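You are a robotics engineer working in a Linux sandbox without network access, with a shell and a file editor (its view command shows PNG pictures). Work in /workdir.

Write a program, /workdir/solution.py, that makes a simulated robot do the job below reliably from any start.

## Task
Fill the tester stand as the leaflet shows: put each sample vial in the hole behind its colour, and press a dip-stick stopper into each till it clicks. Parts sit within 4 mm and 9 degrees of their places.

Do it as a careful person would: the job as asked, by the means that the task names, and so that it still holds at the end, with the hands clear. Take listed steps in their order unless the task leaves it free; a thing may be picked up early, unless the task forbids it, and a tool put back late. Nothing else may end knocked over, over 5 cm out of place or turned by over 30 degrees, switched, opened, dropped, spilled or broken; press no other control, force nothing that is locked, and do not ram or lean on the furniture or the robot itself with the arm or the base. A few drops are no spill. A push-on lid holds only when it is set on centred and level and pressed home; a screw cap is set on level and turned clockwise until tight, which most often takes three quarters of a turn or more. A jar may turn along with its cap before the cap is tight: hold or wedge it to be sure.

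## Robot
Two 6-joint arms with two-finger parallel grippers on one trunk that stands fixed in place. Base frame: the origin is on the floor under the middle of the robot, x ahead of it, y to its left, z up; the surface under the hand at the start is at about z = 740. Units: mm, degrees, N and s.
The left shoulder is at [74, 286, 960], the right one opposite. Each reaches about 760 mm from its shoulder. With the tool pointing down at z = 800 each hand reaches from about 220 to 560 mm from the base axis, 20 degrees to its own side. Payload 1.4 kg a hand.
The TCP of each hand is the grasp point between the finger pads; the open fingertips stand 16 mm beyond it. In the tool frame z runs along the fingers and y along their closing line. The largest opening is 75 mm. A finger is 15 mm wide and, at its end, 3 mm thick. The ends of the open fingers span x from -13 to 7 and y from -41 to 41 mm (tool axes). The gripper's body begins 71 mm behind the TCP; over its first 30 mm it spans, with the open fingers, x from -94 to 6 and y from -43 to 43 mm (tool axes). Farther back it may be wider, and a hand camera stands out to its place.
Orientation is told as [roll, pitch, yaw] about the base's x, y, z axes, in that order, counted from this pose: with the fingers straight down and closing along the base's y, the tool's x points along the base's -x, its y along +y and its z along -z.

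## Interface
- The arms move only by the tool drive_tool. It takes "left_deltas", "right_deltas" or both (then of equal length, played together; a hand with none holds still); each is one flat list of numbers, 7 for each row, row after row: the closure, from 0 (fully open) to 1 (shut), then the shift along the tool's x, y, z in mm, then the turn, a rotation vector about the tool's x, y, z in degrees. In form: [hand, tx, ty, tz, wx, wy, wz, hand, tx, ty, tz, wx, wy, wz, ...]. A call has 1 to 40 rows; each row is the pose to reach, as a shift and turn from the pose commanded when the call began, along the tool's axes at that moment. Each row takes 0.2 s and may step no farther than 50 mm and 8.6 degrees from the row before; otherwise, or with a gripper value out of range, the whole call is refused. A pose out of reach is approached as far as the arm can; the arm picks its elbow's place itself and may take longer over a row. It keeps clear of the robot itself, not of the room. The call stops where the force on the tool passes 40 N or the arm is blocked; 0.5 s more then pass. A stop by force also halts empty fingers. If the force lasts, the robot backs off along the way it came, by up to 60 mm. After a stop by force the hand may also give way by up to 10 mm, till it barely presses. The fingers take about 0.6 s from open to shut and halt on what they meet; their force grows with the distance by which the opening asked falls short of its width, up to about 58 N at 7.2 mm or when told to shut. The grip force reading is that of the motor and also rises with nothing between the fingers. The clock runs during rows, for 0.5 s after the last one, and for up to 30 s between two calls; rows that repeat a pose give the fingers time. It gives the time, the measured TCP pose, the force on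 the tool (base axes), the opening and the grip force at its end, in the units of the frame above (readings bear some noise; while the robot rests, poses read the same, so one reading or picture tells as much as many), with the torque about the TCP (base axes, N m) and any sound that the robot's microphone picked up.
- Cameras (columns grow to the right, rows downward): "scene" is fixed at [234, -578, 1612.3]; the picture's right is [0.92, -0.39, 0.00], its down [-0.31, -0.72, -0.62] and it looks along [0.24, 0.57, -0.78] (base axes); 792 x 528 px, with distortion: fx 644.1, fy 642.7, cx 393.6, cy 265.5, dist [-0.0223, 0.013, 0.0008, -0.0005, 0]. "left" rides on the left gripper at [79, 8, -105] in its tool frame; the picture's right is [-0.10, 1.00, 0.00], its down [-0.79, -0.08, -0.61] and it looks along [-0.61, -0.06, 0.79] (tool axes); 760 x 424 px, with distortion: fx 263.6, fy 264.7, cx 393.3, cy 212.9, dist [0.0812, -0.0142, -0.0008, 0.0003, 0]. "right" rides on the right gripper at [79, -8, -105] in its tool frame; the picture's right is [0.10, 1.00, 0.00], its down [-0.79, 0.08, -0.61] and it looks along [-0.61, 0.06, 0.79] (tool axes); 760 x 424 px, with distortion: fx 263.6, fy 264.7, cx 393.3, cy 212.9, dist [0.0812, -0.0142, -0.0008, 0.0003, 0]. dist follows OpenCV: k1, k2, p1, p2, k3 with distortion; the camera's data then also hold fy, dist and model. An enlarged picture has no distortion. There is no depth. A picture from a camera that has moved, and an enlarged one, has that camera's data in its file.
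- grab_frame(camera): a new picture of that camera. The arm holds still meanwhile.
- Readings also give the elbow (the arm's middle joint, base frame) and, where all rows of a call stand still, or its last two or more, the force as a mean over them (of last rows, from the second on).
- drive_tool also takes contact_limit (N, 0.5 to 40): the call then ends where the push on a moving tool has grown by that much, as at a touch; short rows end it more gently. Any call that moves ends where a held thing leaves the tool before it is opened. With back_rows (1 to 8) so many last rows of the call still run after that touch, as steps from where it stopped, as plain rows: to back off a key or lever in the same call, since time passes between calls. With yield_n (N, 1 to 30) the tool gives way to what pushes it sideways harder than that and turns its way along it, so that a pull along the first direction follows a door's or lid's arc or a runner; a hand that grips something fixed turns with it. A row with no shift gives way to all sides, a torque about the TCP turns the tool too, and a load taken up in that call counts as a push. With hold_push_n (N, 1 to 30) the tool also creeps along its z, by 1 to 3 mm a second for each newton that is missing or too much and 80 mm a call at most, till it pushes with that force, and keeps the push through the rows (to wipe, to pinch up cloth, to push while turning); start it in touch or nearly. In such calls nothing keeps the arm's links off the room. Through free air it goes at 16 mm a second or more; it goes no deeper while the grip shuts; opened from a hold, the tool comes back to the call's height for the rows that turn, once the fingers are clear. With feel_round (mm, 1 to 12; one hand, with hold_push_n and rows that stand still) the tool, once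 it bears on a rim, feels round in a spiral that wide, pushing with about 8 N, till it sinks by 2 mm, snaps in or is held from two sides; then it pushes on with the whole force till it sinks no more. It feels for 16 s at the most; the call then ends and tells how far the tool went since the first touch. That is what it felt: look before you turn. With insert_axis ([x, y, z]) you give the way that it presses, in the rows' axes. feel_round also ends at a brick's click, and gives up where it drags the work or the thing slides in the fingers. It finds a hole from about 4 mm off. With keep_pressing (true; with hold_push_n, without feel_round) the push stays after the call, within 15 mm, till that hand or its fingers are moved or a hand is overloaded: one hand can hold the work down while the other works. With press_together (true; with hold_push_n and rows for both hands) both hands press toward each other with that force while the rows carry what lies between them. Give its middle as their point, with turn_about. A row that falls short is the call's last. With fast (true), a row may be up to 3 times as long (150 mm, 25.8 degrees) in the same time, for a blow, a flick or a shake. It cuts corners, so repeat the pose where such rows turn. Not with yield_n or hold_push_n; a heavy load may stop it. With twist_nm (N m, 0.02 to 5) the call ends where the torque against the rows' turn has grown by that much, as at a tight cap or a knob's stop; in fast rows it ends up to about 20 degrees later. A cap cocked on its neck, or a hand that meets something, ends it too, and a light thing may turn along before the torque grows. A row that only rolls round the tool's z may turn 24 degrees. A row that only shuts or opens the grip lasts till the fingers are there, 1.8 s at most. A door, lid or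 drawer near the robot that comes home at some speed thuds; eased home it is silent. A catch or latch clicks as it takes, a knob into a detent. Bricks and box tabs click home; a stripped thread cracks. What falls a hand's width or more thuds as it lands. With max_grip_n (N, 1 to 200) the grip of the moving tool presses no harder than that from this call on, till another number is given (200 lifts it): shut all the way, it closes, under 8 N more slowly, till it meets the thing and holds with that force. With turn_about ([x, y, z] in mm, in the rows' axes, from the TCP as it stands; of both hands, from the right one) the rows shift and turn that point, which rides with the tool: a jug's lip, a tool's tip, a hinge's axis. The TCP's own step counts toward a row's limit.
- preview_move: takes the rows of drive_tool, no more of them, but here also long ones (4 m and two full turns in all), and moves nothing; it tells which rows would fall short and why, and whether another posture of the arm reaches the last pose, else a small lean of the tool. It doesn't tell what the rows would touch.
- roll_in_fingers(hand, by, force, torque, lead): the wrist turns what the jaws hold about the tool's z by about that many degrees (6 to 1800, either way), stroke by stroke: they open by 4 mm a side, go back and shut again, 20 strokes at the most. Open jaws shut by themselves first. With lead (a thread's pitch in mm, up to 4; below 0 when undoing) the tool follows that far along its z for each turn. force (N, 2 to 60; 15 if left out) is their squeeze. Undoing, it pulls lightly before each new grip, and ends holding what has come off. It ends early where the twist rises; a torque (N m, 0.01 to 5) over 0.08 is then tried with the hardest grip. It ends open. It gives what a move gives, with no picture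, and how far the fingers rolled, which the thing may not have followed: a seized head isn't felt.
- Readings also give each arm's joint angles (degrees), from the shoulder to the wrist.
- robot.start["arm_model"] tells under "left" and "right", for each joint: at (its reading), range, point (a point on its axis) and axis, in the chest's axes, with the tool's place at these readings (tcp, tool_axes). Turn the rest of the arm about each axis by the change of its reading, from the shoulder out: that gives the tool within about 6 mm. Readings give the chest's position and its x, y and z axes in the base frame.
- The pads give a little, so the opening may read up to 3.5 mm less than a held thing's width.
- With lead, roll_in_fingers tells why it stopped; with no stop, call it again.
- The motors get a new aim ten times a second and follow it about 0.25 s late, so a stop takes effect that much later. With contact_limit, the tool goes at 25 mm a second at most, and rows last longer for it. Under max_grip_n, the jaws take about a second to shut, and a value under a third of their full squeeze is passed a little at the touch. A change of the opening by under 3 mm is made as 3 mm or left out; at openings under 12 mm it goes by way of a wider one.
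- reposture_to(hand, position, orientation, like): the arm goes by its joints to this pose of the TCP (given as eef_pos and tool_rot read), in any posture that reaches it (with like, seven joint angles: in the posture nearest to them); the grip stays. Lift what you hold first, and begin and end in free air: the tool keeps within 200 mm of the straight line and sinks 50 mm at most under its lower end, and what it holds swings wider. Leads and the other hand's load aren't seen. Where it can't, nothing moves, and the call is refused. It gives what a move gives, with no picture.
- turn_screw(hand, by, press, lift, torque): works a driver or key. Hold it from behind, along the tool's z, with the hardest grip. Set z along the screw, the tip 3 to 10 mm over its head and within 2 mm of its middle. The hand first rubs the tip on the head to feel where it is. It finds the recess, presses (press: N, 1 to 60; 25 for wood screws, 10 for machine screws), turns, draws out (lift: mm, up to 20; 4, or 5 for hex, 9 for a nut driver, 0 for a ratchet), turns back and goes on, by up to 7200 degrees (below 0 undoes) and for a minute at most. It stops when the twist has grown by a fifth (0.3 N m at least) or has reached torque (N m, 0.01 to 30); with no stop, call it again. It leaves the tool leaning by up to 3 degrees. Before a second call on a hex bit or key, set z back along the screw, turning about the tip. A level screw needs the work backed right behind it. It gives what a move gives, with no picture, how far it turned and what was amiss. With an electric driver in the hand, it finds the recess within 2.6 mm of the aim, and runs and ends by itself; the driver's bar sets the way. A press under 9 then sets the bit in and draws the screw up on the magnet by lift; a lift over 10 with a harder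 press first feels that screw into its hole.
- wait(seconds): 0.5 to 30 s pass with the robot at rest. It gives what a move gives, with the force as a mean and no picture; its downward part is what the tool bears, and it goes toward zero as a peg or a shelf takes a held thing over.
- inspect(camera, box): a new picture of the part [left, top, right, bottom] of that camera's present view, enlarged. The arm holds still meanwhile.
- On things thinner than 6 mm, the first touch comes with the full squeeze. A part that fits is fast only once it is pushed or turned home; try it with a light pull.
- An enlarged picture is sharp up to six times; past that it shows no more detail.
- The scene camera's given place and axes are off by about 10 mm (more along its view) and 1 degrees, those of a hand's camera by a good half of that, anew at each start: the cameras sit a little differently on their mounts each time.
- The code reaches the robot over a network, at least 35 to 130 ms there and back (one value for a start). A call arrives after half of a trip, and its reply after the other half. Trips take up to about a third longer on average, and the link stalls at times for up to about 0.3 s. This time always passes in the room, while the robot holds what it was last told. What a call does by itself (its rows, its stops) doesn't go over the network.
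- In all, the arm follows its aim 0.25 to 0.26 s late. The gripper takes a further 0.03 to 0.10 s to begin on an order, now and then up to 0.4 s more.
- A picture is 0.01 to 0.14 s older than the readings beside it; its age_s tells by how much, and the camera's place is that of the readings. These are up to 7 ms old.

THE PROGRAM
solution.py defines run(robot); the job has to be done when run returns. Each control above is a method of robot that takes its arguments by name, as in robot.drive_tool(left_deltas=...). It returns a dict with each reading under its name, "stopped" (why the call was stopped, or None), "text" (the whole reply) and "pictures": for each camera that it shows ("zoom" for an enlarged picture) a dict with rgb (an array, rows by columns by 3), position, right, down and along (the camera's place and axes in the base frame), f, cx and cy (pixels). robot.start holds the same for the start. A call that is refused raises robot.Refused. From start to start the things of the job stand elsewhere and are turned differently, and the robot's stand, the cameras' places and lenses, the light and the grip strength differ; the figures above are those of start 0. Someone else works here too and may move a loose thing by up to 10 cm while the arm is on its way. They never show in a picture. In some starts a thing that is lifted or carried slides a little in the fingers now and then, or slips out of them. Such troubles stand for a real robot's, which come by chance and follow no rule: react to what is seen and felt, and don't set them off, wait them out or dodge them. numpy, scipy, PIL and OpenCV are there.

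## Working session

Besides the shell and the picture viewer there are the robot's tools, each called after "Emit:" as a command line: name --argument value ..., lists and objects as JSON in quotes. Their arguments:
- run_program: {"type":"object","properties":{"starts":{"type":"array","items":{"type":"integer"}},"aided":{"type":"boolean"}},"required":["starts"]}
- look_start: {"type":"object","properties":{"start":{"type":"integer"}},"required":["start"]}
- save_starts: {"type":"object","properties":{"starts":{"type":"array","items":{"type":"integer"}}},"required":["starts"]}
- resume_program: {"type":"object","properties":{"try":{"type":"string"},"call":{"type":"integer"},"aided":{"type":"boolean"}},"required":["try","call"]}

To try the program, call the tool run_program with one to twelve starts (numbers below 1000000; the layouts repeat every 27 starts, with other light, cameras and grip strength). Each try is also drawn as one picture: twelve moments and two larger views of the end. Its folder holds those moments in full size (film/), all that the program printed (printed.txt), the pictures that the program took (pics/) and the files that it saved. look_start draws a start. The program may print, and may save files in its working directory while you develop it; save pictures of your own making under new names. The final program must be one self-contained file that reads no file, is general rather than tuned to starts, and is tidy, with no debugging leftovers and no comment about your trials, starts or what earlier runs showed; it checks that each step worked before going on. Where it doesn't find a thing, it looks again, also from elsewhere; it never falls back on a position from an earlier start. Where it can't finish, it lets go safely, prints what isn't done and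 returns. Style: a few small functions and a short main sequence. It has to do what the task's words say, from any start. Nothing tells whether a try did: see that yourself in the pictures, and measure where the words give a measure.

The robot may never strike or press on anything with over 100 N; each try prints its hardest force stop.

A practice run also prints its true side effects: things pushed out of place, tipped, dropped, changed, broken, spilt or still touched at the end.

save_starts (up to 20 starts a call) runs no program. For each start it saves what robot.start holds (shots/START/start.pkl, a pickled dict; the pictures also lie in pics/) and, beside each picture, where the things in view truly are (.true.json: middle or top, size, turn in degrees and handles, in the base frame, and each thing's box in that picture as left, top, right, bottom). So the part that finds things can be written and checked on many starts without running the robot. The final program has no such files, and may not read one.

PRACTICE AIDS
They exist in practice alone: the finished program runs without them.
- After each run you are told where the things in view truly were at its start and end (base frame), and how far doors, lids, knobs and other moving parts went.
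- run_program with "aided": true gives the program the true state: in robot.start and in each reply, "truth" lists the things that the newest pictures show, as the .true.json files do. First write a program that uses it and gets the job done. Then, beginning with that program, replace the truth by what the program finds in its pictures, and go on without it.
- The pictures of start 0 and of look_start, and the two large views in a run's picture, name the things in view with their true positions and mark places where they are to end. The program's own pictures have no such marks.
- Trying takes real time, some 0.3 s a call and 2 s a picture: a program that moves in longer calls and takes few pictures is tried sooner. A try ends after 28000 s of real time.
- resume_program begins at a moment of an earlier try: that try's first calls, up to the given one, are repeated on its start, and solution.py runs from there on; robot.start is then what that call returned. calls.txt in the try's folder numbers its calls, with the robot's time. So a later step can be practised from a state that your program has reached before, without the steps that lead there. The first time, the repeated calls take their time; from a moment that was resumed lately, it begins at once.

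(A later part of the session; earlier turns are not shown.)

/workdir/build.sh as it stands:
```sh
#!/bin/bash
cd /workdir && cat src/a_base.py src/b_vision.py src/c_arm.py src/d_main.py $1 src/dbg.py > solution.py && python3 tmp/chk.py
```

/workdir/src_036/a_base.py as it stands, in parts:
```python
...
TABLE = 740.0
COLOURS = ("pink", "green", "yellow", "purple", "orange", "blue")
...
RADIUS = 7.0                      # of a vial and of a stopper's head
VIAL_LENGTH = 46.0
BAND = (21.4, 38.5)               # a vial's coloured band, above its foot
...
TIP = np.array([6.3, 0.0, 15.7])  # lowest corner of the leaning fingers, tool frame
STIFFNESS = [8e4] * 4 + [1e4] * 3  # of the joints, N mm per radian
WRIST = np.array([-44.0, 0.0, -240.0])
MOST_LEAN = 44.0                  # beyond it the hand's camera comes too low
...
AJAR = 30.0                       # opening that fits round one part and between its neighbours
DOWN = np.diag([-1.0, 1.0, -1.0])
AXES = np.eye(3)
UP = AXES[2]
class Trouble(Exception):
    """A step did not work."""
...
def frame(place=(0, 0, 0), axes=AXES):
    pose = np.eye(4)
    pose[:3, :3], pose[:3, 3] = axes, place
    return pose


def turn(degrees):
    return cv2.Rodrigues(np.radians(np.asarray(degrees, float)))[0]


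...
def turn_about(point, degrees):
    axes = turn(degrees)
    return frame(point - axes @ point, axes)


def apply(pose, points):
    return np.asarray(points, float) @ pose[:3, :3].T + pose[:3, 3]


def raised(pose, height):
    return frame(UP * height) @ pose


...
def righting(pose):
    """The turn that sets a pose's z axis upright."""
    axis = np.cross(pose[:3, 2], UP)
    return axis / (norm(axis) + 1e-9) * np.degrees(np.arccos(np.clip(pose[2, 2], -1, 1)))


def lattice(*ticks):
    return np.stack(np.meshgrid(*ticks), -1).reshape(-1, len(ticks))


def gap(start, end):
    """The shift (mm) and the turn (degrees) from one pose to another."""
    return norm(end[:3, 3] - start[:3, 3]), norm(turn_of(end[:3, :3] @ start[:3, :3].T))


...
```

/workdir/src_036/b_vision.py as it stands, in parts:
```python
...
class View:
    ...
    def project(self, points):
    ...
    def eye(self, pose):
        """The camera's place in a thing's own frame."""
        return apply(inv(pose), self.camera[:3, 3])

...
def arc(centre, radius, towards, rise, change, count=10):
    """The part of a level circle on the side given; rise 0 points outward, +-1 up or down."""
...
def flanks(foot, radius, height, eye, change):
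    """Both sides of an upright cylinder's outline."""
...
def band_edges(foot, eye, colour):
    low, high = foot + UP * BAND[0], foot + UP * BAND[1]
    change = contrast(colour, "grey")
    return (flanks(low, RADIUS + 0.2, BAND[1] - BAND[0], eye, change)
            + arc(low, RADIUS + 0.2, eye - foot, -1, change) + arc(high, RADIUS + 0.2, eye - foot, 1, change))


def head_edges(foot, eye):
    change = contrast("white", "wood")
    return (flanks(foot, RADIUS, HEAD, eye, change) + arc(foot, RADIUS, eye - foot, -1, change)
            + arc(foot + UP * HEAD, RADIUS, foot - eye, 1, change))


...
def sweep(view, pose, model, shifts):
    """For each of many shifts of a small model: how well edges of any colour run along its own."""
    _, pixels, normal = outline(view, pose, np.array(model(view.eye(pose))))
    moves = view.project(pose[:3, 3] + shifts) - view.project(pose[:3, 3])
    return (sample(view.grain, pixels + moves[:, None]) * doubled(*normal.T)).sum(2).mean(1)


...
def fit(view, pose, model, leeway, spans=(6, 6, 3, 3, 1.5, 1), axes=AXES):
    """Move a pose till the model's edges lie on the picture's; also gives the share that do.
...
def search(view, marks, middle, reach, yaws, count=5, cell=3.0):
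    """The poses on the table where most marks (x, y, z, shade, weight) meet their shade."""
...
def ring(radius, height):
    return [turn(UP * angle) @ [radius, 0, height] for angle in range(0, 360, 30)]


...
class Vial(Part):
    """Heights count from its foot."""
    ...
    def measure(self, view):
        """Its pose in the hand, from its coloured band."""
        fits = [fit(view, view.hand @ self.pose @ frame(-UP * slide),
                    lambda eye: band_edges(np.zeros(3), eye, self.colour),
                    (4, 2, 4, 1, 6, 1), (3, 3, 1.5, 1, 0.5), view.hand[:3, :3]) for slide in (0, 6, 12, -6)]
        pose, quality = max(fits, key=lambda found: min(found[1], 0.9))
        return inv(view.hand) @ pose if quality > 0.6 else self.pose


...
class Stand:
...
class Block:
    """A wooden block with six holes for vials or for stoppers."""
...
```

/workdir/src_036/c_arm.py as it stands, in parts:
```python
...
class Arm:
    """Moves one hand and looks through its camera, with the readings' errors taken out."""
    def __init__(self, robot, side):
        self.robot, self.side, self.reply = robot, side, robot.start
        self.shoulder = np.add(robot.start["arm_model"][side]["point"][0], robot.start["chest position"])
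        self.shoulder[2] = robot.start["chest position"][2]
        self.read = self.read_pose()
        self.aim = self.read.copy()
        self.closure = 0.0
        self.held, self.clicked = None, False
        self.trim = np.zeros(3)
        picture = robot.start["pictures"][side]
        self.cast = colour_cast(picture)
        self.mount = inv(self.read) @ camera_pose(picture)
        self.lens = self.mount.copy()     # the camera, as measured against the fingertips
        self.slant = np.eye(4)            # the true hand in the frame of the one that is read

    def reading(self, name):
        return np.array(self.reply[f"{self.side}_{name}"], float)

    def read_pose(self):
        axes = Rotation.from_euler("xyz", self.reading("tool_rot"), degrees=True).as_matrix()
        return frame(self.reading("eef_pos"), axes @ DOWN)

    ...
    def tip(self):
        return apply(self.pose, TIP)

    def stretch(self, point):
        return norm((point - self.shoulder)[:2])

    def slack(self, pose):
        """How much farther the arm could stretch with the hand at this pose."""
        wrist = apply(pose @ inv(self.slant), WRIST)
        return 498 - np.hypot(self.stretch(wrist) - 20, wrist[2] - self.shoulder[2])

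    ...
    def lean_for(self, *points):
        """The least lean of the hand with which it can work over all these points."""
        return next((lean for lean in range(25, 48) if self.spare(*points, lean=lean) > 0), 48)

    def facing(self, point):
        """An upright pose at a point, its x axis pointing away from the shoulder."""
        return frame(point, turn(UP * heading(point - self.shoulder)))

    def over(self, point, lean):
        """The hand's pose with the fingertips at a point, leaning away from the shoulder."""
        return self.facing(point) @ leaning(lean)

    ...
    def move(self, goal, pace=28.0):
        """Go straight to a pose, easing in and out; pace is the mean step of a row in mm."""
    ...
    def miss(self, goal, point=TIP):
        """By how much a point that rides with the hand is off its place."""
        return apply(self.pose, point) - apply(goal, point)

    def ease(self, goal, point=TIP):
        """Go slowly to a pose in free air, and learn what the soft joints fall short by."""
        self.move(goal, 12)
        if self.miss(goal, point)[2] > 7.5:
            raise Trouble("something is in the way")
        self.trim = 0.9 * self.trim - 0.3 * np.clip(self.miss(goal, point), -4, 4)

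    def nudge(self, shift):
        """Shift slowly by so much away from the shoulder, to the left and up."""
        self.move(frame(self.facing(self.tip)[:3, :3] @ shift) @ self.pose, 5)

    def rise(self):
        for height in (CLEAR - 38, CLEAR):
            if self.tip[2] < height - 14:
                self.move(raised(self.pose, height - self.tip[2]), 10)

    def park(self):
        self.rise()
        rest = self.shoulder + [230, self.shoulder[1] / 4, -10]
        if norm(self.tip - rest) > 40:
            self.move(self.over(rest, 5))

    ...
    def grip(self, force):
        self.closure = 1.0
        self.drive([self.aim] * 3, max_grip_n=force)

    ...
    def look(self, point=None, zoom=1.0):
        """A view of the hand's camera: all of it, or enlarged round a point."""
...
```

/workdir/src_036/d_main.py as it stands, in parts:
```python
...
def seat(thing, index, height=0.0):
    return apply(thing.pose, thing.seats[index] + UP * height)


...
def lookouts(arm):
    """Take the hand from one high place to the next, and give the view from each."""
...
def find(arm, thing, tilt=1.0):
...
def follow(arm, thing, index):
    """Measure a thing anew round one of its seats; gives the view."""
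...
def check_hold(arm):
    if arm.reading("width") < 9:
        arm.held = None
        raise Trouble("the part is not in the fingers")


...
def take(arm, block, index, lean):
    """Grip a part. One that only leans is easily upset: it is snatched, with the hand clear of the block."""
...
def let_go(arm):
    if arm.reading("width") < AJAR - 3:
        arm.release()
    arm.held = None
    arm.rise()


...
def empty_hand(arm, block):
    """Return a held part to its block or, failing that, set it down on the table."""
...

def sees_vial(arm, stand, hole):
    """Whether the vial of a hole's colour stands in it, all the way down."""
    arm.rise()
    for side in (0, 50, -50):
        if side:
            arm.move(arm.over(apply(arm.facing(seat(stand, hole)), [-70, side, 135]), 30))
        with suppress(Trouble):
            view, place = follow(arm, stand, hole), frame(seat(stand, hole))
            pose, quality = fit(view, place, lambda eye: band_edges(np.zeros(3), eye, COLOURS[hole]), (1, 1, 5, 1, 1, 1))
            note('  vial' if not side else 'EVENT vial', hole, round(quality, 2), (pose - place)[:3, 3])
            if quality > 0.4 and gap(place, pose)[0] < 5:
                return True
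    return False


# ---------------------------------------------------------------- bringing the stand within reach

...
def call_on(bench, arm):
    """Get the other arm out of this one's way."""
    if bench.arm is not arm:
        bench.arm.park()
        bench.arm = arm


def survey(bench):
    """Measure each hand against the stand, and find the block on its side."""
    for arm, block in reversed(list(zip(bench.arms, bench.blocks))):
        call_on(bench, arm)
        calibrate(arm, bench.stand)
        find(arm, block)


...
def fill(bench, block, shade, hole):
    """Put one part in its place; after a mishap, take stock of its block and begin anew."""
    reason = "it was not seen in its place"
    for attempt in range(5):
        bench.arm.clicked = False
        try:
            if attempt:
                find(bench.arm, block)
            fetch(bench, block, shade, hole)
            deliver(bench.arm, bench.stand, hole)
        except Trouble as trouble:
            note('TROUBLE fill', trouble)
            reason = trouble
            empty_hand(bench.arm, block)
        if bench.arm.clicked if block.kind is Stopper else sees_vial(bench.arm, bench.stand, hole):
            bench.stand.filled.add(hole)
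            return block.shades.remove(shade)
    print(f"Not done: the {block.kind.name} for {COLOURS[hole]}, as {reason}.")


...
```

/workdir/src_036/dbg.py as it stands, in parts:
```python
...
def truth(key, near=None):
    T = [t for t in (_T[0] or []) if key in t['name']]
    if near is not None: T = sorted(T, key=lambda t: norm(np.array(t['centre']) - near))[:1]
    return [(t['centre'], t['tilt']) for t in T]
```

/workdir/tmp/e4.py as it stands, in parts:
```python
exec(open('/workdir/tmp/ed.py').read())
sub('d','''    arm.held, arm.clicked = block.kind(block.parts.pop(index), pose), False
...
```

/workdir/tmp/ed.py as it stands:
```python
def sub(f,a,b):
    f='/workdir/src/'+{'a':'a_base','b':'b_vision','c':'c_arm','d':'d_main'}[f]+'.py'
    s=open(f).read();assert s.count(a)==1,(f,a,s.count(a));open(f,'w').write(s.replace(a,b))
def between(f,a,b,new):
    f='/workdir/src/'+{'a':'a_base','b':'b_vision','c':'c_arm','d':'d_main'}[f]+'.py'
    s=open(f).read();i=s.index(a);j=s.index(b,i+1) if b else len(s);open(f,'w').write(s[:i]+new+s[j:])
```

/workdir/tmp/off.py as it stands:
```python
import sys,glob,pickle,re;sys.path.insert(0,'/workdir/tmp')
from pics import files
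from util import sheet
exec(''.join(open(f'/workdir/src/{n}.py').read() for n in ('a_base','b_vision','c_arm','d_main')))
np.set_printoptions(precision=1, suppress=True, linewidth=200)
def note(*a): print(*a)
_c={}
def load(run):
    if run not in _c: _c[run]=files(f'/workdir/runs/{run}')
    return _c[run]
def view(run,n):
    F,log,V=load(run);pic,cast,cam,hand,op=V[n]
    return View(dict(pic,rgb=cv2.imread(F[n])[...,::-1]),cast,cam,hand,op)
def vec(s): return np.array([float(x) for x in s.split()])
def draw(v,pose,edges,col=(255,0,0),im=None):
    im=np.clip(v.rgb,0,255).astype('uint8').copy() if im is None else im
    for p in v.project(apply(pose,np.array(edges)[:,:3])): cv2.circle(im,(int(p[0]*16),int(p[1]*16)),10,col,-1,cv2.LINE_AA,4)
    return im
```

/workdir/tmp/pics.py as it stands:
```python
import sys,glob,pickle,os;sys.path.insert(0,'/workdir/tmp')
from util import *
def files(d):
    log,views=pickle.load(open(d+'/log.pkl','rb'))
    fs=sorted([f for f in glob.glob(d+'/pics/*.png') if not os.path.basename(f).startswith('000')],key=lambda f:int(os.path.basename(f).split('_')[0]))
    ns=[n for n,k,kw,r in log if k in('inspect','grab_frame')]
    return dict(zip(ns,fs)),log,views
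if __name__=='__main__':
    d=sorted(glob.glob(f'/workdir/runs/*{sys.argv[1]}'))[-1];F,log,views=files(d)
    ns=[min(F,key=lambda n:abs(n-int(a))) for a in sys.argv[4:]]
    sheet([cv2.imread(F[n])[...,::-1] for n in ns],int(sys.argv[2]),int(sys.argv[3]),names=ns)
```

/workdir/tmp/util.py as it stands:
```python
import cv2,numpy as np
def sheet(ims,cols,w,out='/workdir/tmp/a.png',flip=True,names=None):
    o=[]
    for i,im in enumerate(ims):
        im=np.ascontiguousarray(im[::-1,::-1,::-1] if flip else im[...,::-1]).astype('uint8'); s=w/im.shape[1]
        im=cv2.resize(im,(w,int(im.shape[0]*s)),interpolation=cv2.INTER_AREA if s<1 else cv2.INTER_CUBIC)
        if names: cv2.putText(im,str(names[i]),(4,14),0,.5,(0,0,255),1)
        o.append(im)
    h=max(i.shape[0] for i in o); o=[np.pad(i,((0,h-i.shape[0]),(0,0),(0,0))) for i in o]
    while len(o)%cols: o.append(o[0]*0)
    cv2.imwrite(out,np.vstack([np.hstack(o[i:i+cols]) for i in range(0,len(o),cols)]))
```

View /workdir/tmp/a.png

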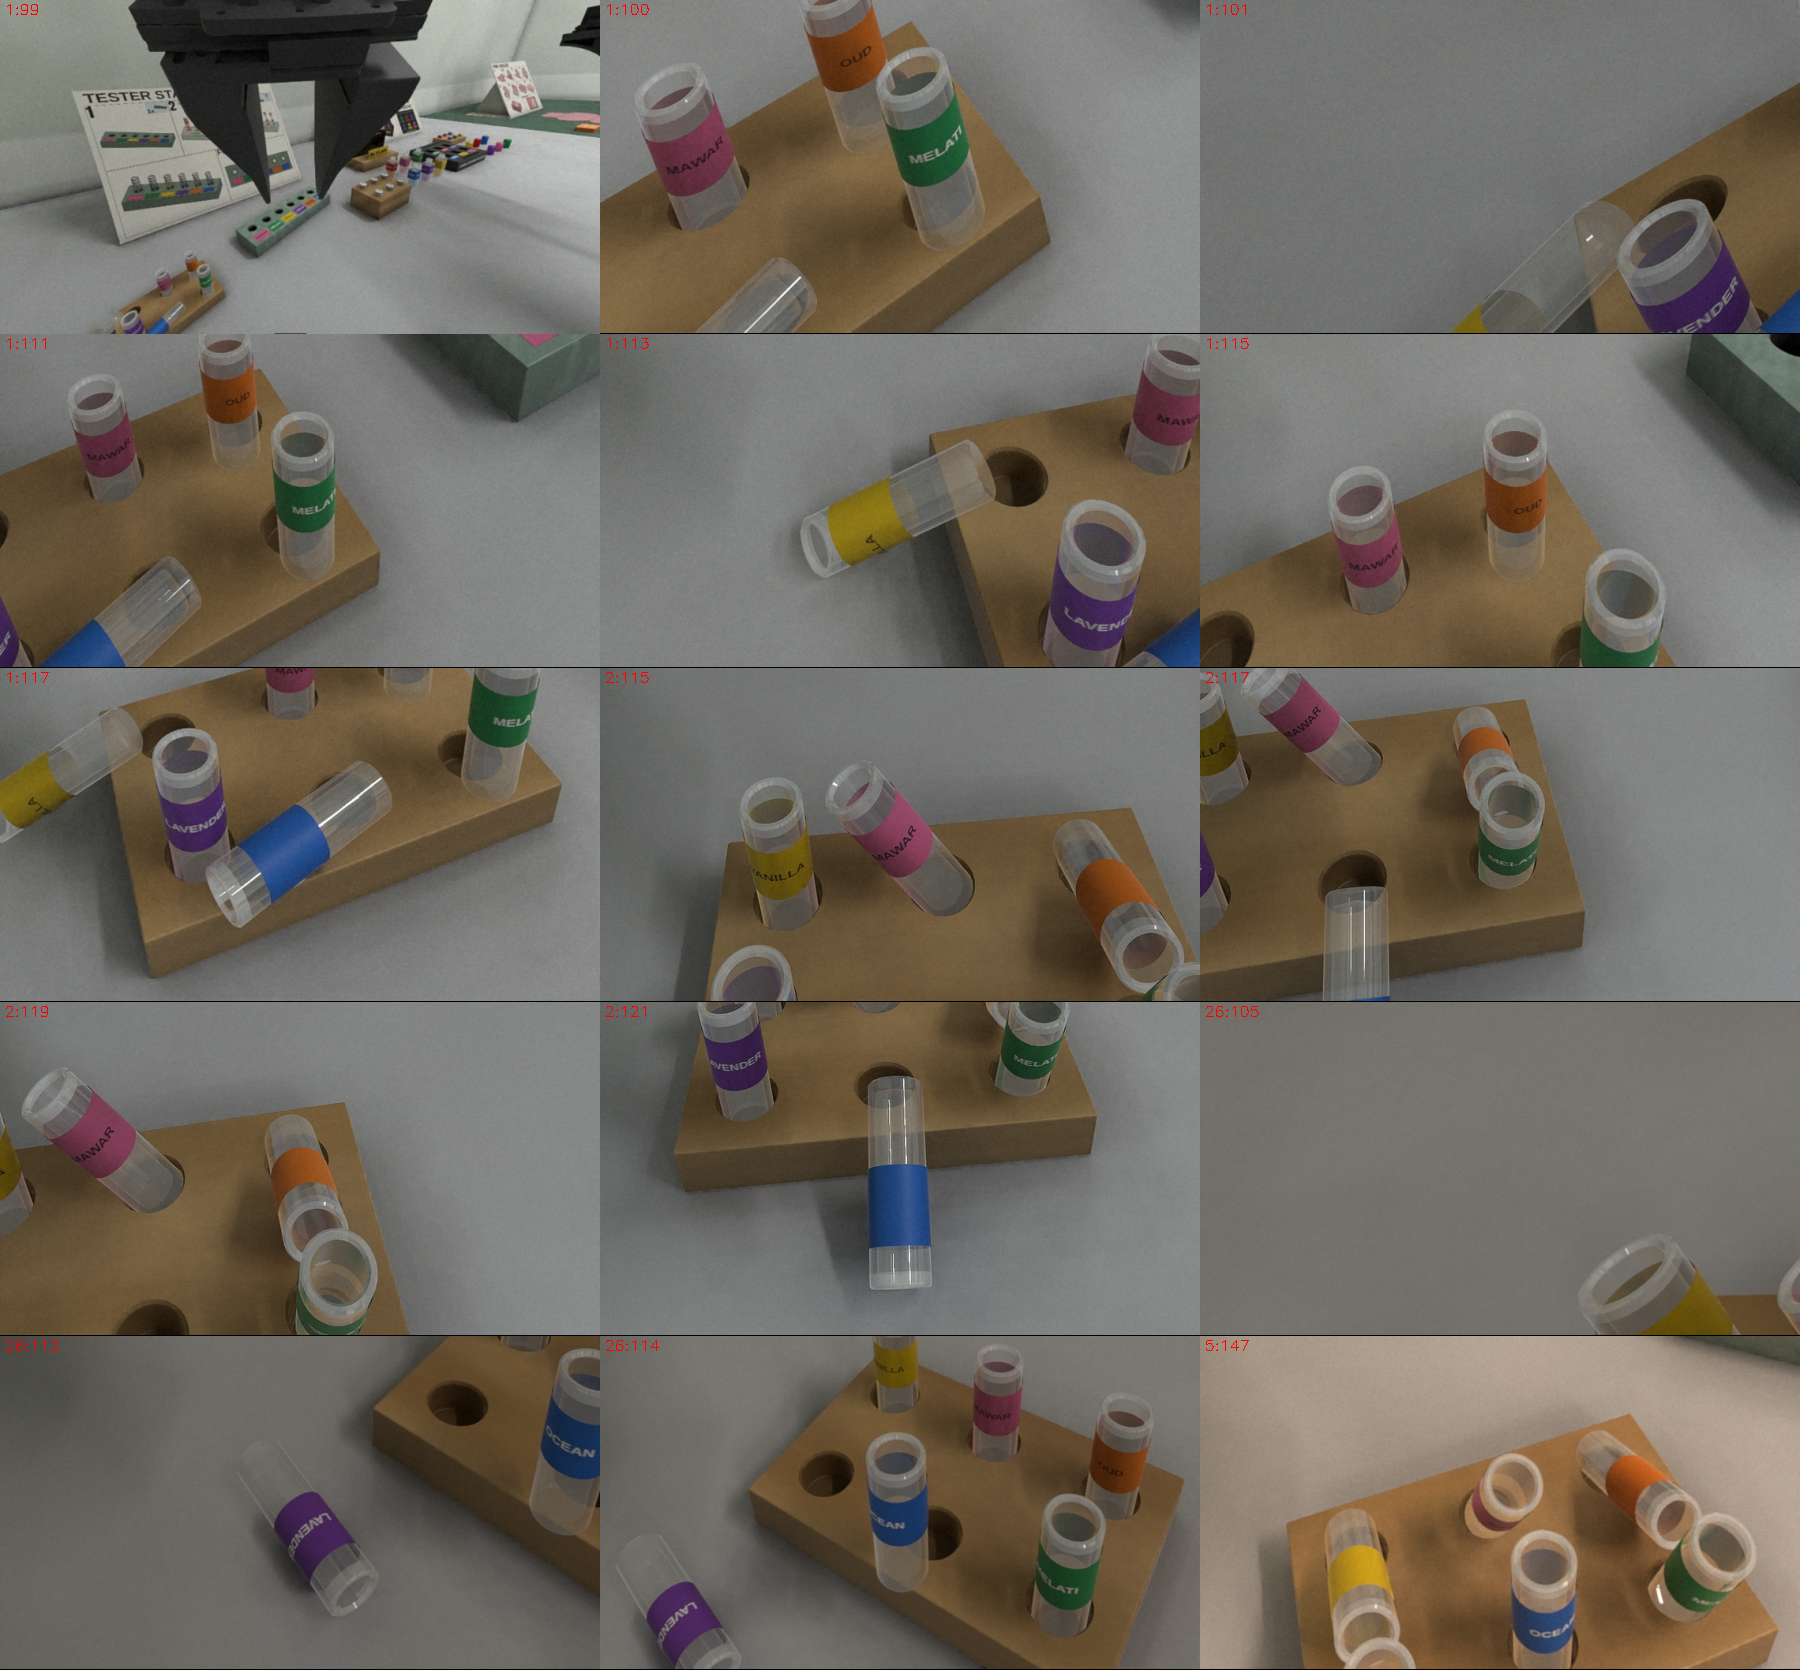

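```bash
cd /workdir && cat > tmp/t40.py <<'EOF'
exec(open('/workdir/tmp/off.py').read())
import time
MID=np.mean(BAND)
def marks(colour):
    return [(*p, colour, 1) for p in ring(4, 25)] + [(*p, colour, -0.7) for p in ring(20, 25)]
def glass(eye):
    return flanks(np.zeros(3), RADIUS, VIAL_LENGTH, eye, []) + arc(UP*VIAL_LENGTH, RADIUS, -eye, 1, [], 20)+ arc(UP*VIAL_LENGTH, RADIUS, eye, 1, [], 20)
def sight(v, colour, place):
    place = apply(search(v, marks(colour), [*place[:2], TABLE], 40, [0], 1)[0], UP*25)
    band=lambda eye: band_edges(np.zeros(3), eye, colour)
    att=[turn(UP*yaw)@turn([0,tilt,0]) for tilt,yaw in lattice((20,55,90),range(0,360,45))]
    fits=[fit(v, frame(place,a)@frame(-UP*MID), band, (15,15,15,30,30,30),(6,6,3,3,1.5,1,0.5)) for a in att]
    pose,q=max(fits,key=lambda f:f[1])
    pose,q=fit(v,pose,band,(15,15,15,30,30,30),(3,1.5,1,0.5))
    both=[pose, pose@turn_about(UP*MID,[180,0,0])]
    sc=[sweep(v,p,glass,lattice(*[(-1,0,1)]*3)*0.6).max() for p in both]
    return both[int(np.argmax(sc))],q,sorted(sc),sum(f[1]>q-0.08 for f in fits)
ims=[];names=[]
for s in (1,2,5,26):
    run=f'035_start{s}';F,log,V=load(run)
    T={}
    for n,k,kw,r in log:
        for t in r.get('truth') or []: T[t['name']]=t
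    first={1:100,2:104,5:139,26:105}[s]
    for n in sorted(V):
        if n<first or log[n-1][1]!='inspect': continue
        v=view(run,n);im=None
        for t in T.values():
            if 'sample' not in t['name']: continue
            if not (t['tilt'] > 15 or abs(t['centre'][2] - 768) > 3): continue
            px=v.project(np.array(t['centre']))
            if not (100<px[0]<660 and 80<px[1]<344): continue
            c=t['name'].split()[0];t0=time.time()
            pose,q,sc,cnt=sight(v,c,np.array(t['centre']))
            print(s,n,c,'q %.2f'%q,'cnt',cnt,'sc %.2f %.2f'%tuple(sc),'d',apply(pose,UP*23)-t['centre'],'tilt %.0f'%norm(righting(pose)),t['tilt'],'dist %.0f'%norm(v.eye(pose)),'%.1fs'%(time.time()-t0))
            im=draw(v,pose,band_edges(np.zeros(3),v.eye(pose),c),im=im);im=draw(v,pose,glass(v.eye(pose)),(0,255,255),im)
        if im is not None: ims.append(im);names.append(f'{s}:{n}')
print(t)
sheet(ims,5,400,names=names)
EOF
python3 tmp/t40.py
```

```text
1 100 green q 0.93 cnt 6 sc 0.45 0.88 d [  3.1 -12.9   0.2] tilt 1 0 dist 355 0.5s
1 100 orange q 1.00 cnt 3 sc 0.26 0.47 d [  6.1 -16.1  -2. ] tilt 1 0 dist 382 0.5s
1 102 orange q 0.98 cnt 6 sc 0.31 0.67 d [  4.5 -16.1  -0.4] tilt 1 0 dist 380 0.6s
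1 103 green q 0.94 cnt 3 sc 0.26 0.36 d [  3.1 -13.    0.2] tilt 1 0 dist 355 0.5s
1 106 green q 0.91 cnt 9 sc 0.45 0.86 d [  0.8 -20.2  -8.1] tilt 2 0 dist 412 0.5s
1 106 orange q 0.98 cnt 8 sc 0.27 0.73 d [  2.3 -23.3  -9.2] tilt 2 0 dist 437 0.5s
1 107 yellow q 0.89 cnt 5 sc 0.44 0.77 d [  3.4 -23.3  -3.7] tilt 119 118 dist 420 0.6s
1 108 green q 0.96 cnt 9 sc 0.69 0.73 d [ -3.9 -19.9   4.6] tilt 155 0 dist 361 0.5s
1 108 orange q 0.96 cnt 6 sc 0.29 0.71 d [  2.4 -23.4  -9.2] tilt 2 0 dist 437 0.5s
1 109 blue q 1.00 cnt 9 sc 0.26 0.87 d [  3.6 -19.6  -7.4] tilt 89 90 dist 406 0.6s
1 111 green q 0.91 cnt 9 sc 0.47 0.90 d [ 0.9 -1.9  0.9] tilt 1 0 dist 205 0.6s
1 111 orange q 0.96 cnt 6 sc 0.42 0.65 d [ 3.1 -5.  -0.9] tilt 1 0 dist 225 0.5s
1 113 yellow q 1.00 cnt 9 sc 0.35 0.85 d [0.  0.2 0.3] tilt 118 118 dist 178 0.6s
1 115 orange q 0.93 cnt 8 sc 0.50 0.84 d [ 0.7 -4.3  0.7] tilt 1 0 dist 204 0.6s
1 117 blue q 1.00 cnt 9 sc 0.30 0.87 d [ 0.1 -1.3  1.5] tilt 89 90 dist 191 0.6s
2 104 pink q 1.00 cnt 6 sc 0.38 0.72 d [-2.3  2.8 -5. ] tilt 29 30 dist 461 0.5s
2 104 green q 0.93 cnt 8 sc 0.51 0.83 d [ 0.1  2.5 -7.5] tilt 15 16 dist 435 0.5s
2 104 orange q 0.46 cnt 4 sc 0.52 0.74 d [-11.5   2.4   1.2] tilt 62 63 dist 450 0.5s
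2 105 pink q 1.00 cnt 6 sc 0.35 0.59 d [-2.1  2.8 -5.2] tilt 29 30 dist 462 0.5s
2 105 green q 0.98 cnt 7 sc 0.51 0.83 d [-0.   2.5 -7.4] tilt 15 16 dist 435 0.5s
2 105 orange q 0.41 cnt 7 sc 0.56 0.75 d [-12.7   2.2   2.2] tilt 62 63 dist 448 0.5s
2 106 pink q 1.00 cnt 7 sc 0.38 0.64 d [-2.4  2.8 -4.9] tilt 29 30 dist 461 0.5s
2 106 green q 0.96 cnt 7 sc 0.53 0.82 d [-0.2  2.5 -7.3] tilt 15 16 dist 435 0.5s
2 106 orange q 0.50 cnt 2 sc 0.54 0.75 d [-11.4   2.4   1. ] tilt 62 63 dist 450 0.5s
2 107 blue q 1.00 cnt 7 sc 0.34 0.71 d [-0.4  3.  -5.7] tilt 116 117 dist 417 0.6s
2 110 pink q 1.00 cnt 5 sc 0.36 0.72 d [-1.5  3.6 -6.8] tilt 29 30 dist 519 0.6s
2 110 green q 0.93 cnt 9 sc 0.54 0.86 d [  1.7   3.3 -10.2] tilt 14 16 dist 494 0.5s
2 110 orange q 0.50 cnt 2 sc 0.56 0.80 d [-3.5  3.2 -6.4] tilt 62 63 dist 517 0.5s
2 111 pink q 1.00 cnt 5 sc 0.36 0.70 d [-1.7  3.6 -6.6] tilt 29 30 dist 518 0.5s
2 111 green q 0.93 cnt 9 sc 0.67 0.79 d [-16.6   3.5   9.8] tilt 143 16 dist 427 0.5s
2 111 orange q 0.46 cnt 3 sc 0.56 0.80 d [-2.5  3.3 -7. ] tilt 62 63 dist 518 0.4s
2 112 pink q 1.00 cnt 6 sc 0.35 0.74 d [ 1.4  3.9 -9. ] tilt 29 30 dist 522 0.5s
2 112 green q 0.93 cnt 8 sc 0.65 0.78 d [-13.5   3.6   7.3] tilt 143 16 dist 431 0.5s
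2 112 orange q 0.46 cnt 3 sc 0.59 0.79 d [-6.9  3.3 -3.8] tilt 62 63 dist 513 0.4s
2 113 blue q 1.00 cnt 6 sc 0.29 0.86 d [ 0.4  3.9 -7.5] tilt 116 117 dist 474 0.6s
2 115 pink q 1.00 cnt 3 sc 0.40 0.78 d [-0.1 -0.7 -1. ] tilt 30 30 dist 202 0.6s
2 115 orange q 0.87 cnt 7 sc 0.50 0.80 d [-0.7 -1.  -0.6] tilt 62 63 dist 208 0.5s
2 117 green q 0.91 cnt 6 sc 0.63 0.83 d [-0.3 -2.5 -1.1] tilt 15 16 dist 204 0.6s
2 117 orange q 0.50 cnt 7 sc 0.27 0.32 d [ 9.9 -3.2 -1. ] tilt 89 63 dist 226 0.5s
2 119 pink q 1.00 cnt 4 sc 0.47 0.80 d [ 0.1 -0.2 -1. ] tilt 30 30 dist 206 0.6s
2 119 orange q 0.83 cnt 1 sc 0.62 0.75 d [-0.5 -0.7 -0.7] tilt 62 63 dist 206 0.5s
2 121 blue q 1.00 cnt 13 sc 0.27 0.92 d [ 1.   0.1 -1.6] tilt 116 117 dist 187 0.5s
5 139 pink q 0.72 cnt 2 sc 0.69 0.70 d [ 28.9 -12.  -13.1] tilt 45 27 dist 429 0.5s
5 139 orange q 0.00 cnt 24 sc 0.44 0.51 d [ -1.1 -10.9   6.3] tilt 148 62 dist 356 0.4s
5 142 pink q 0.00 cnt 24 sc -0.04 0.22 d [-36.6 -39.    0.5] tilt 160 27 dist 394 0.2s
5 142 yellow q 0.26 cnt 12 sc 0.11 0.12 d [ 12.8 -16.3   4.5] tilt 138 63 dist 410 0.5s
5 142 orange q 0.33 cnt 11 sc 0.31 0.38 d [  6.8 -20.8   8.2] tilt 160 62 dist 422 0.5s
5 143 pink q 0.00 cnt 24 sc 0.02 0.16 d [-36.6 -39.    0.5] tilt 160 27 dist 394 0.2s
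5 143 yellow q 0.54 cnt 2 sc 0.57 0.79 d [  7.  -17.2  -2.1] tilt 62 63 dist 453 0.4s
5 143 purple q 1.00 cnt 10 sc 0.69 0.85 d [  5.1 -15.6  -1.2] tilt 16 16 dist 427 0.5s
5 144 yellow q 0.00 cnt 24 sc 0.51 0.70 d [ -0.2 -17.3   4.7] tilt 150 63 dist 399 0.5s
5 144 purple q 1.00 cnt 9 sc 0.69 0.85 d [  4.3 -15.7  -0.3] tilt 16 16 dist 426 0.4s
5 145 pink q 0.00 cnt 24 sc -0.04 0.22 d [-36.6 -39.    0.5] tilt 160 27 dist 394 0.1s
5 145 orange q 0.00 cnt 24 sc 0.46 0.59 d [ -1.  -16.9   1.3] tilt 146 62 dist 412 0.4s
5 147 pink q 0.41 cnt 6 sc 0.04 0.10 d [-34.8 -41.6   1. ] tilt 143 27 dist 178 0.4s
5 147 yellow q 0.74 cnt 1 sc 0.57 0.77 d [ 4.8 -1.2 -0.4] tilt 62 63 dist 218 0.4s
5 147 orange q 0.85 cnt 2 sc 0.41 0.82 d [ 2.3 -3.  -3.8] tilt 63 62 dist 235 0.5s
5 149 pink q 0.78 cnt 2 sc 0.62 0.89 d [ 1.8 -1.3 -2.1] tilt 27 27 dist 227 0.5s
5 149 yellow q 0.72 cnt 4 sc 0.62 0.78 d [ 2.1 -0.5  0.4] tilt 62 63 dist 215 0.4s
5 151 yellow q 0.54 cnt 1 sc 0.62 0.74 d [ 1.4 -3.9  1.4] tilt 62 63 dist 235 0.5s
5 151 purple q 1.00 cnt 5 sc 0.66 0.87 d [ 1.  -2.5  0.2] tilt 16 16 dist 217 0.5s
5 153 pink q 0.00 cnt 24 sc 0.55 0.67 d [-28.9 -43.7  -1. ] tilt 132 27 dist 159 0.2s
5 153 orange q 0.85 cnt 5 sc 0.52 0.76 d [ 0.8 -4.2  0.1] tilt 62 62 dist 216 0.5s
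26 110 blue q 1.00 cnt 4 sc 0.43 0.91 d [ 5.3  2.6 -3.4] tilt 0 0 dist 402 0.5s
26 112 purple q 0.93 cnt 1 sc 0.44 0.77 d [ 2.5 -0.4 -6.8] tilt 90 90 dist 209 0.5s
26 114 blue q 1.00 cnt 5 sc 0.48 0.93 d [ 1.3 -0.3 -5.1] tilt 0 0 dist 210 0.5s
{'name': 'vial block', 'centre': [443.0, 296.0, 748.0], 'size': [110.0, 72.0, 16.0], 'yaw': -125.0, 'tilt': 0, 'foot_top_z': [740.0, 756.0]}
```

```bash
cd /workdir && cat > tmp/e40.py <<'EOF'
exec(open('/workdir/tmp/ed.py').read())
sub('a','''STIFFNESS =''','''PINCH = np.array([-1.5, 0, 12])   # where the pads meet a vial that lies on something
STIFFNESS =''')
sub('b','''def head_edges(''','''def band(colour):
    return lambda eye: band_edges(np.zeros(3), eye, colour)


def glass(eye):
    """A vial's flanks and mouth, which have no colour of their own."""
    mouth = [arc(UP * VIAL_LENGTH, RADIUS, side * eye, 1, [], 20) for side in (-1, 1)]
    return flanks(np.zeros(3), RADIUS, VIAL_LENGTH, eye, []) + mouth[0] + mouth[1]


def head_edges(''')
sub('b','''frame(-UP * slide),
                    lambda eye: band_edges(np.zeros(3), eye, self.colour),
''','''frame(-UP * slide), band(self.colour),
''')
between('d','def sees_vial','# ---------------------------------------------------------------- bringing','''def sees_vial(arm, thing, index, colour):
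    """Whether the vial of a colour stands in a hole, all the way down."""
    arm.rise()
    for side in (0, 50, -50):
        if side:
            arm.move(arm.over(apply(arm.facing(seat(thing, index)), [-70, side, 135]), 30))
        with suppress(Trouble):
            view, place = follow(arm, thing, index), frame(seat(thing, index))
            pose, quality = fit(view, place, band(colour), (1, 1, 5, 1, 1, 1))
            note('  vial' if not side else 'EVENT vial', index, round(quality, 2), (pose - place)[:3, 3])
            if quality > 0.4 and gap(place, pose)[0] < 5:
                return True
    return False


# ---------------------------------------------------------------- a vial that has fallen

def spots(view, colour, middle, reach):
    """The places, level with a middle, that show a patch of a colour the size of a band."""
    marks = [(*point, colour, weight) for radius, weight in ((4, 1), (20, -0.7)) for point in ring(radius, 0)]
    return [pose[:3, 3] for pose in search(view, marks, middle, reach, [0])]


def sight_vial(view, colour, place, attitudes):
    """Fit a vial whose band is near a place; gives its pose and how well band and glass bear it out."""
    fits, place = [], spots(view, colour, place, 40)[0]
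    for axes in attitudes:
        pose = frame(place, axes) @ frame(-UP * np.mean(BAND))
        for _ in range(2):
            pose, quality = fit(view, pose, band(colour), (15, 15, 15, 30, 30, 0.1), axes=pose[:3, :3])
        fits.append((pose, (quality + sweep(view, pose, glass, lattice(*[(-0.6, 0, 0.6)] * 3)).max()) / 2))
    return max(fits, key=lambda found: found[1])


def find_vial(arm, colour, middle):
    attitudes = [turn(UP * yaw) @ turn([0, tilt, 0]) for tilt, yaw in lattice((20, 55, 90, 125), range(0, 360, 45))]
    for view in lookouts(arm):
        for place in spots(view, colour, middle, 250)[:3]:
            pose, quality = sight_vial(arm.look(place, 5), colour, place, attitudes)
            note('  loose', colour, round(quality, 2), place, apply(pose, UP * 23), pose[:3, 2], truth(colour + ' sample'))
            if quality > 0.75:
                return pose
    raise Trouble(f"the {colour} vial was not found")


def holding(angle):
    """The hand in the frame of a vial, its fingers at an angle to it."""
    return frame(UP * 37, turn([0, -angle, 0]) @ DOWN) @ frame(-PINCH)


def choose_hold(arm, vial):
    """The vial's pose, spun, and the angle to take it at: if it can be, one that lets it be stood up."""
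    options = []
    for angle, spin in lattice((*range(-125, -45, 5), *range(15, 135, 5)), range(0, 360, 5)):
        pose = vial @ frame(axes=turn(UP * spin))
        hand = pose @ holding(angle)
        axes = arm.facing(vial[:3, 3])[:3, :3].T @ hand[:3, :3] @ DOWN
        yaw, pitch, roll = Rotation.from_matrix(axes).as_euler("ZYX", degrees=True)
        if abs(yaw) < 100 and -MOST_LEAN < pitch < 20 and abs(roll) < 25 and arm.slack(raised(hand, 40)) > 0:
            cost = 100 * (not 0 < angle <= 50) + 0.3 * abs(pitch + 10) + abs(roll) + 0.2 * abs(yaw)
            options.append((cost, pose, angle))
    if not options:
        raise Trouble("the fallen vial is out of reach")
    return min(options, key=lambda option: option[0])[1:]


def pick_up(arm, colour, pose, angle):
    """Come down on a loose vial by steps, looking at it after each, and grip it."""
    arm.closure = 1 - AJAR / 75
    note('EVENT pick', colour, angle, truth(colour + ' sample'))
    for above in (125, 70, 35, 20, 10, 5, 0, 0):
        arm.ease(raised(pose @ holding(angle), above))
        middle = apply(pose, UP * Vial.middle)
        pose, quality = sight_vial(arm.look(middle, 3), colour, middle, [pose[:3, :3]])
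        note('    miss', above, round(quality, 2), arm.miss(raised(pose @ holding(angle), above)), gap(arm.pose, pose @ holding(angle))[1], arm.trim, arm.reading('joint angles'))
        if quality < 0.5:
            raise Trouble(f"the {colour} vial was lost from sight")
    arm.grip(25)
    arm.held = Vial(colour, inv(holding(angle)))
    arm.nudge([3, 0, 14])
    arm.rise()
    check_hold(arm)


def lay_down(arm, angle):
    """Lay the held vial crosswise near the shoulder, where the hand has room to lean over its mouth."""
    pose = arm.facing(np.append(arm.rest[:2], TABLE + RADIUS)) @ frame(axes=np.c_[-UP, -AXES[0], AXES[1]])
    goal = pose @ frame(axes=turn(UP * 180 * (angle < 0))) @ holding(angle)
    for above in (130, 40, *range(14, -17, -3)):
        arm.move(raised(goal, above), 12)
        note('    lay', above, arm.miss(raised(goal, above)), arm.reading('force'), truth(arm.held.colour + ' sample'))
        if above < 15 and arm.miss(raised(goal, above))[2] > 4:
            break
    let_go(arm)
    return pose


def restore(arm, block, colour):
    """See to it that a vial stands in its block, from wherever it has fallen."""
    find(arm, block)
    if any(shade == colour and sees_vial(arm, block, index, colour) for index, shade in block.parts.items()):
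        return
    pose, angle = choose_hold(arm, find_vial(arm, colour, apply(block.pose, UP * 25)))
    pick_up(arm, colour, pose, angle)
    if not 0 < angle <= 50:
        pick_up(arm, colour, lay_down(arm, angle), 50)
    find(arm, block)
    empty_hand(arm, block)
    find(arm, block)


''')
sub('d','sees_vial(bench.arm, bench.stand, hole)','sees_vial(bench.arm, bench.stand, hole, shade)')
sub('c','''        self.read = self.read_pose()
        self.aim''','''        self.rest = self.shoulder + [230, self.shoulder[1] / 4, -10]
        self.read = self.read_pose()
        self.aim''')
sub('c','''        rest = self.shoulder + [230, self.shoulder[1] / 4, -10]
        if norm(self.tip - rest) > 40:
            self.move(self.over(rest, 5))''','''        if norm(self.tip - self.rest) > 40:
            self.move(self.over(self.rest, 5))''')
EOF
python3 tmp/e40.py
cat > tmp/x_rescue.py <<'EOF'


def run(robot):
    arms = Arm(robot, "left"), Arm(robot, "right")
    blocks = Block(Vial, 16, 5, 8.4, COLOURS), Block(Stopper, 46, 46, 6.1, ["white"] * 6)
    bench = SimpleNamespace(arms=arms, arm=arms[0], stand=Stand(), blocks=blocks)
    survey(bench)
    arm, block = arms[0], blocks[0]
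    rng = np.random.default_rng(int(arm.tip[0] * 1000))
    last = int(rng.integers(6)); colour = COLOURS[last]
    for hole in sorted(range(6), key=lambda hole: -arm.stretch(seat(bench.stand, hole))):
        if hole != last: fill(bench, block, COLOURS[hole], hole)
    call_on(bench, arm)
    for k in range(5):
        try:
            if block.parts:
                index = list(block.parts)[0]
                take(arm, block, index, arm.lean_for(seat(block, index)))
                arm.nudge([0, 0, rng.uniform(10, 30) if k % 2 == 0 else rng.uniform(30, 70)])
                arm.nudge(turn(UP * rng.uniform(0, 360)) @ [rng.uniform(7, 11) if k % 2 == 0 else rng.uniform(10, 60), 0, 0])
                if k % 2: arm.move(turn_about(arm.tip, turn(UP * rng.uniform(0, 360)) @ [15, 0, 0]) @ arm.pose)
                let_go(arm)
            find(arm, block)
            note('EVENT dropped', colour, truth(colour + ' sample'))
            restore(arm, block, colour)
            note('EVENT restored', colour, truth(colour + ' sample'))
        except Trouble as t:
            note('TROUBLE', t); empty_hand(arm, block); block.parts = {}
    arm.park()
EOF
./build.sh tmp/x_rescue.py
cat > tmp/t41.py <<'EOF'
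exec(open('/workdir/tmp/off.py').read())
att=[turn(UP * yaw) @ turn([0, tilt, 0]) for tilt, yaw in lattice((20, 55, 90, 125), range(0, 360, 45))]
import time
st=pickle.load(open(glob.glob('/workdir/shots/*/start.pkl')[0],'rb'))
arm=Arm(SimpleNamespace(start=st),'left')
for s in (1,2,5,26):
    run=f'035_start{s}';F,log,V=load(run)
    T={}
    for n,k,kw,r in log:
        for t in r.get('truth') or []: T[t['name']]=t
    first={1:100,2:104,5:139,26:105}[s]
    for n in sorted(V):
        if n<first or log[n-1][1]!='inspect': continue
        v=view(run,n);im=None
        for t in T.values():
            if 'sample' not in t['name']: continue
            if not (t['tilt'] > 15 or abs(t['centre'][2] - 768) > 3): continue
            px=v.project(np.array(t['centre']))
            if not (200<px[0]<560 and 80<px[1]<344): continue
            c=t['name'].split()[0];t0=time.time()
            pose,q=sight_vial(v,c,np.r_[t['centre'][:2],765],att)
            try: p,a=choose_hold(arm,pose);e=Rotation.from_matrix(arm.facing(p[:3,3])[:3,:3].T@(p@holding(a))[:3,:3]@DOWN).as_euler('ZYX',degrees=True)
            except Trouble: a=e=None
            print(s,n,c,'q %.2f'%q,'d',apply(pose,UP*23)-t['centre'],'tilt %.0f'%norm(righting(pose)),t['tilt'],a,e,'%.1fs'%(time.time()-t0))
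print(np.linalg.det(np.c_[-UP, -AXES[0], AXES[1]]))
EOF
python3 tmp/t41.py
```

```text
1 100 green q 0.91 d [  2.8 -12.9   0.6] tilt 1 0 15 [ -1.9 -13.9   0.4] 1.8s
1 100 orange q 0.73 d [  4.5 -16.1  -0.3] tilt 1 0 15 [  1.9 -14.    0.5] 1.6s
1 102 orange q 0.83 d [  4.3 -16.1  -0.2] tilt 1 0 15 [ -2.5 -14.    0.4] 1.7s
1 106 green q 0.88 d [  0.8 -20.2  -8.1] tilt 2 0 15 [  0.5 -13.3  -0.5] 1.9s
1 106 orange q 0.85 d [  2.2 -23.3  -9.1] tilt 2 0 15 [ -1.9 -13.4  -0.4] 1.8s
1 107 yellow q 0.89 d [ 10.5 -21.  -11.3] tilt 117 118 -105 [-81.1 -12.2   1.8] 1.8s
1 108 green q 0.89 d [  0.8 -20.3  -8. ] tilt 2 0 15 [  0.8 -13.3  -0.4] 1.7s
1 108 orange q 0.85 d [  2.4 -23.4  -9.2] tilt 2 0 15 [ -1.9 -13.4  -0.4] 2.0s
1 109 blue q 0.93 d [  3.3 -19.6  -7.1] tilt 88 90 -80 [-52.4  -8.4   0.7] 1.8s
1 111 green q 0.91 d [ 0.8 -1.9  1.1] tilt 1 0 15 [ -0.8 -13.8  -0.5] 1.9s
1 111 orange q 0.81 d [ 2.3 -4.8  0.2] tilt 1 0 15 [ -2.  -13.9  -0.3] 1.7s
1 113 yellow q 0.92 d [-0.   0.2  0.4] tilt 118 118 -110 [-84.2  -8.2   1.7] 1.7s
1 115 orange q 0.90 d [ 0.6 -4.2  1. ] tilt 1 0 15 [  1.9 -13.7  -0.3] 1.8s
1 117 blue q 0.94 d [ 0.2 -1.4  1.5] tilt 89 90 -80 [-55.1  -9.    1.6] 2.1s
2 104 pink q 0.86 d [-2.3  2.8 -5. ] tilt 29 30 40 [ 63.7 -12.5 -10.2] 1.6s
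2 105 green q 0.90 d [-0.4  2.5 -7.1] tilt 15 16 15 [  4.  -29.6   0.5] 1.7s
2 105 orange q 0.62 d [-5.6  2.5 -3.3] tilt 62 63 -50 [  3.1 -12.2  -0.5] 1.7s
2 106 green q 0.89 d [-0.4  2.5 -7.1] tilt 15 16 15 [  4.6 -29.6   0.3] 1.7s
2 106 orange q 0.63 d [-19.3   2.2   6.8] tilt 62 63 -50 [  2.  -11.7   1.9] 1.7s
2 107 blue q 0.86 d [-0.6  2.9 -5.5] tilt 116 117 -105 [ -5.2 -11.3  -1.4] 1.8s
2 110 pink q 0.86 d [-1.5  3.6 -6.8] tilt 29 30 50 [ 69.9 -21.6  -7.1] 1.7s
2 110 green q 0.90 d [ 0.8  3.3 -9.5] tilt 15 16 15 [  4.4 -29.6   0.6] 1.6s
2 110 orange q 0.61 d [-20.    3.2   5.6] tilt 61 63 -50 [  1.1 -11.4   0.8] 1.6s
2 111 green q 0.89 d [ 1.   3.3 -9.6] tilt 15 16 15 [  4.5 -29.5   0.5] 1.7s
2 111 orange q 0.61 d [-6.1  3.3 -4.3] tilt 62 63 -50 [  2.4 -12.1   0.4] 1.5s
2 112 green q 0.89 d [ 1.   3.3 -9.7] tilt 14 16 15 [  4.6 -29.5   0.5] 1.7s
2 112 orange q 0.61 d [-7.1  3.3 -3.7] tilt 62 63 -50 [  1. -12.   2.] 1.5s
2 113 blue q 0.93 d [ 0.5  3.9 -7.5] tilt 116 117 -105 [ -5.1 -11.3   0.4] 1.7s
2 115 pink q 0.89 d [-0.1 -0.7 -1. ] tilt 30 30 45 [ 67.9 -16.1  -8.5] 1.8s
2 117 green q 0.88 d [-0.  -2.5 -1.5] tilt 15 16 15 [  3.9 -29.8   0.3] 1.8s
2 117 orange q 0.70 d [-0.6 -2.4 -0.7] tilt 62 63 -50 [ 18.3  -8.8 -21.2] 1.2s
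2 119 orange q 0.81 d [-0.8 -0.6 -0.3] tilt 62 63 -50 [ 17.2  -9.1 -19.5] 1.7s
2 121 blue q 0.96 d [ 1.3  0.  -2. ] tilt 117 117 -105 [ -4.3 -11.8  -0.6] 1.8s
5 139 orange q 0.55 d [ 10.7 -13.   -5. ] tilt 63 62 -50 [ 17.2 -12.5   1.3] 1.6s
5 142 pink q 0.20 d [-39.  -45.9  -6. ] tilt 90 27 -80 [-68.2 -10.    0. ] 0.9s
5 142 yellow q 0.65 d [  4.6 -17.2   0.1] tilt 62 63 -50 [ 10.8 -11.6  -1.8] 1.3s
5 142 orange q 0.57 d [  9.5 -19.   -8.7] tilt 62 62 -50 [ 17.7 -11.9   1.2] 1.2s
5 143 pink q 0.09 d [-43. -35.  -2.] tilt 125 27 130 [-28.7  -5.    0. ] 0.6s
5 143 yellow q 0.67 d [  4.5 -17.2   0.2] tilt 62 63 -50 [ 10.1 -11.5  -1.9] 1.5s
5 143 purple q 0.93 d [  3.6 -15.6   0.5] tilt 16 16 15 [  5.2 -31.1   0.5] 1.6s
5 144 yellow q 0.65 d [  5.3 -17.2  -0.5] tilt 62 63 -50 [  6.9 -11.5   2.2] 1.5s
5 144 purple q 0.92 d [  4.  -15.7   0.1] tilt 16 16 15 [  6.4 -31.1   0.1] 1.6s
5 145 pink q 0.19 d [-39.  -45.9  -6. ] tilt 90 27 -80 [-68.2 -10.    0. ] 0.8s
5 145 orange q 0.57 d [  9.4 -19.   -8.6] tilt 62 62 -50 [ 18.7 -12.   -0.2] 1.5s
5 147 pink q 0.36 d [-41.  -43.1 -16.2] tilt 47 27 50 [-67.2  -3.4  -0.2] 1.5s
5 147 orange q 0.83 d [ 2.6 -3.2 -4.1] tilt 63 62 -55 [19.  -7.7 -1.5] 1.5s
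5 149 pink q 0.83 d [-18.4   9.   26.6] tilt 128 27 130 [-36.3  -1.9   1.4] 1.7s
5 149 yellow q 0.82 d [ 8.7 -2.6 -8.5] tilt 37 63 -50 [-22.4  14.5  14.9] 1.4s
5 151 yellow q 0.65 d [ 3.2 -4.2 -0.6] tilt 63 63 -50 [  5.9 -12.5   1.7] 1.5s
5 151 purple q 0.94 d [ 1.4 -2.6 -0.4] tilt 16 16 15 [  4.1 -31.1   0.9] 1.6s
5 153 orange q 0.80 d [ 0.8 -4.2  0.1] tilt 62 62 -50 [ 15.9 -11.9   1.9] 1.8s
26 110 blue q 0.96 d [ 4.7  2.4 -2.6] tilt 0 0 15 [  0.4 -15.4  -0.2] 1.6s
26 112 purple q 0.85 d [ 2.6 -0.4 -6.9] tilt 91 90 -80 [ 25.4 -10.6  -0.1] 1.4s
26 114 blue q 0.97 d [-0.2 -0.3 -2.6] tilt 1 0 15 [  0.6 -15.9  -0.2] 1.8s
1.0<sys>:0: UserWarning: Gimbal lock detected. Setting third angle to zero since it is not possible to uniquely determine all angles.
```

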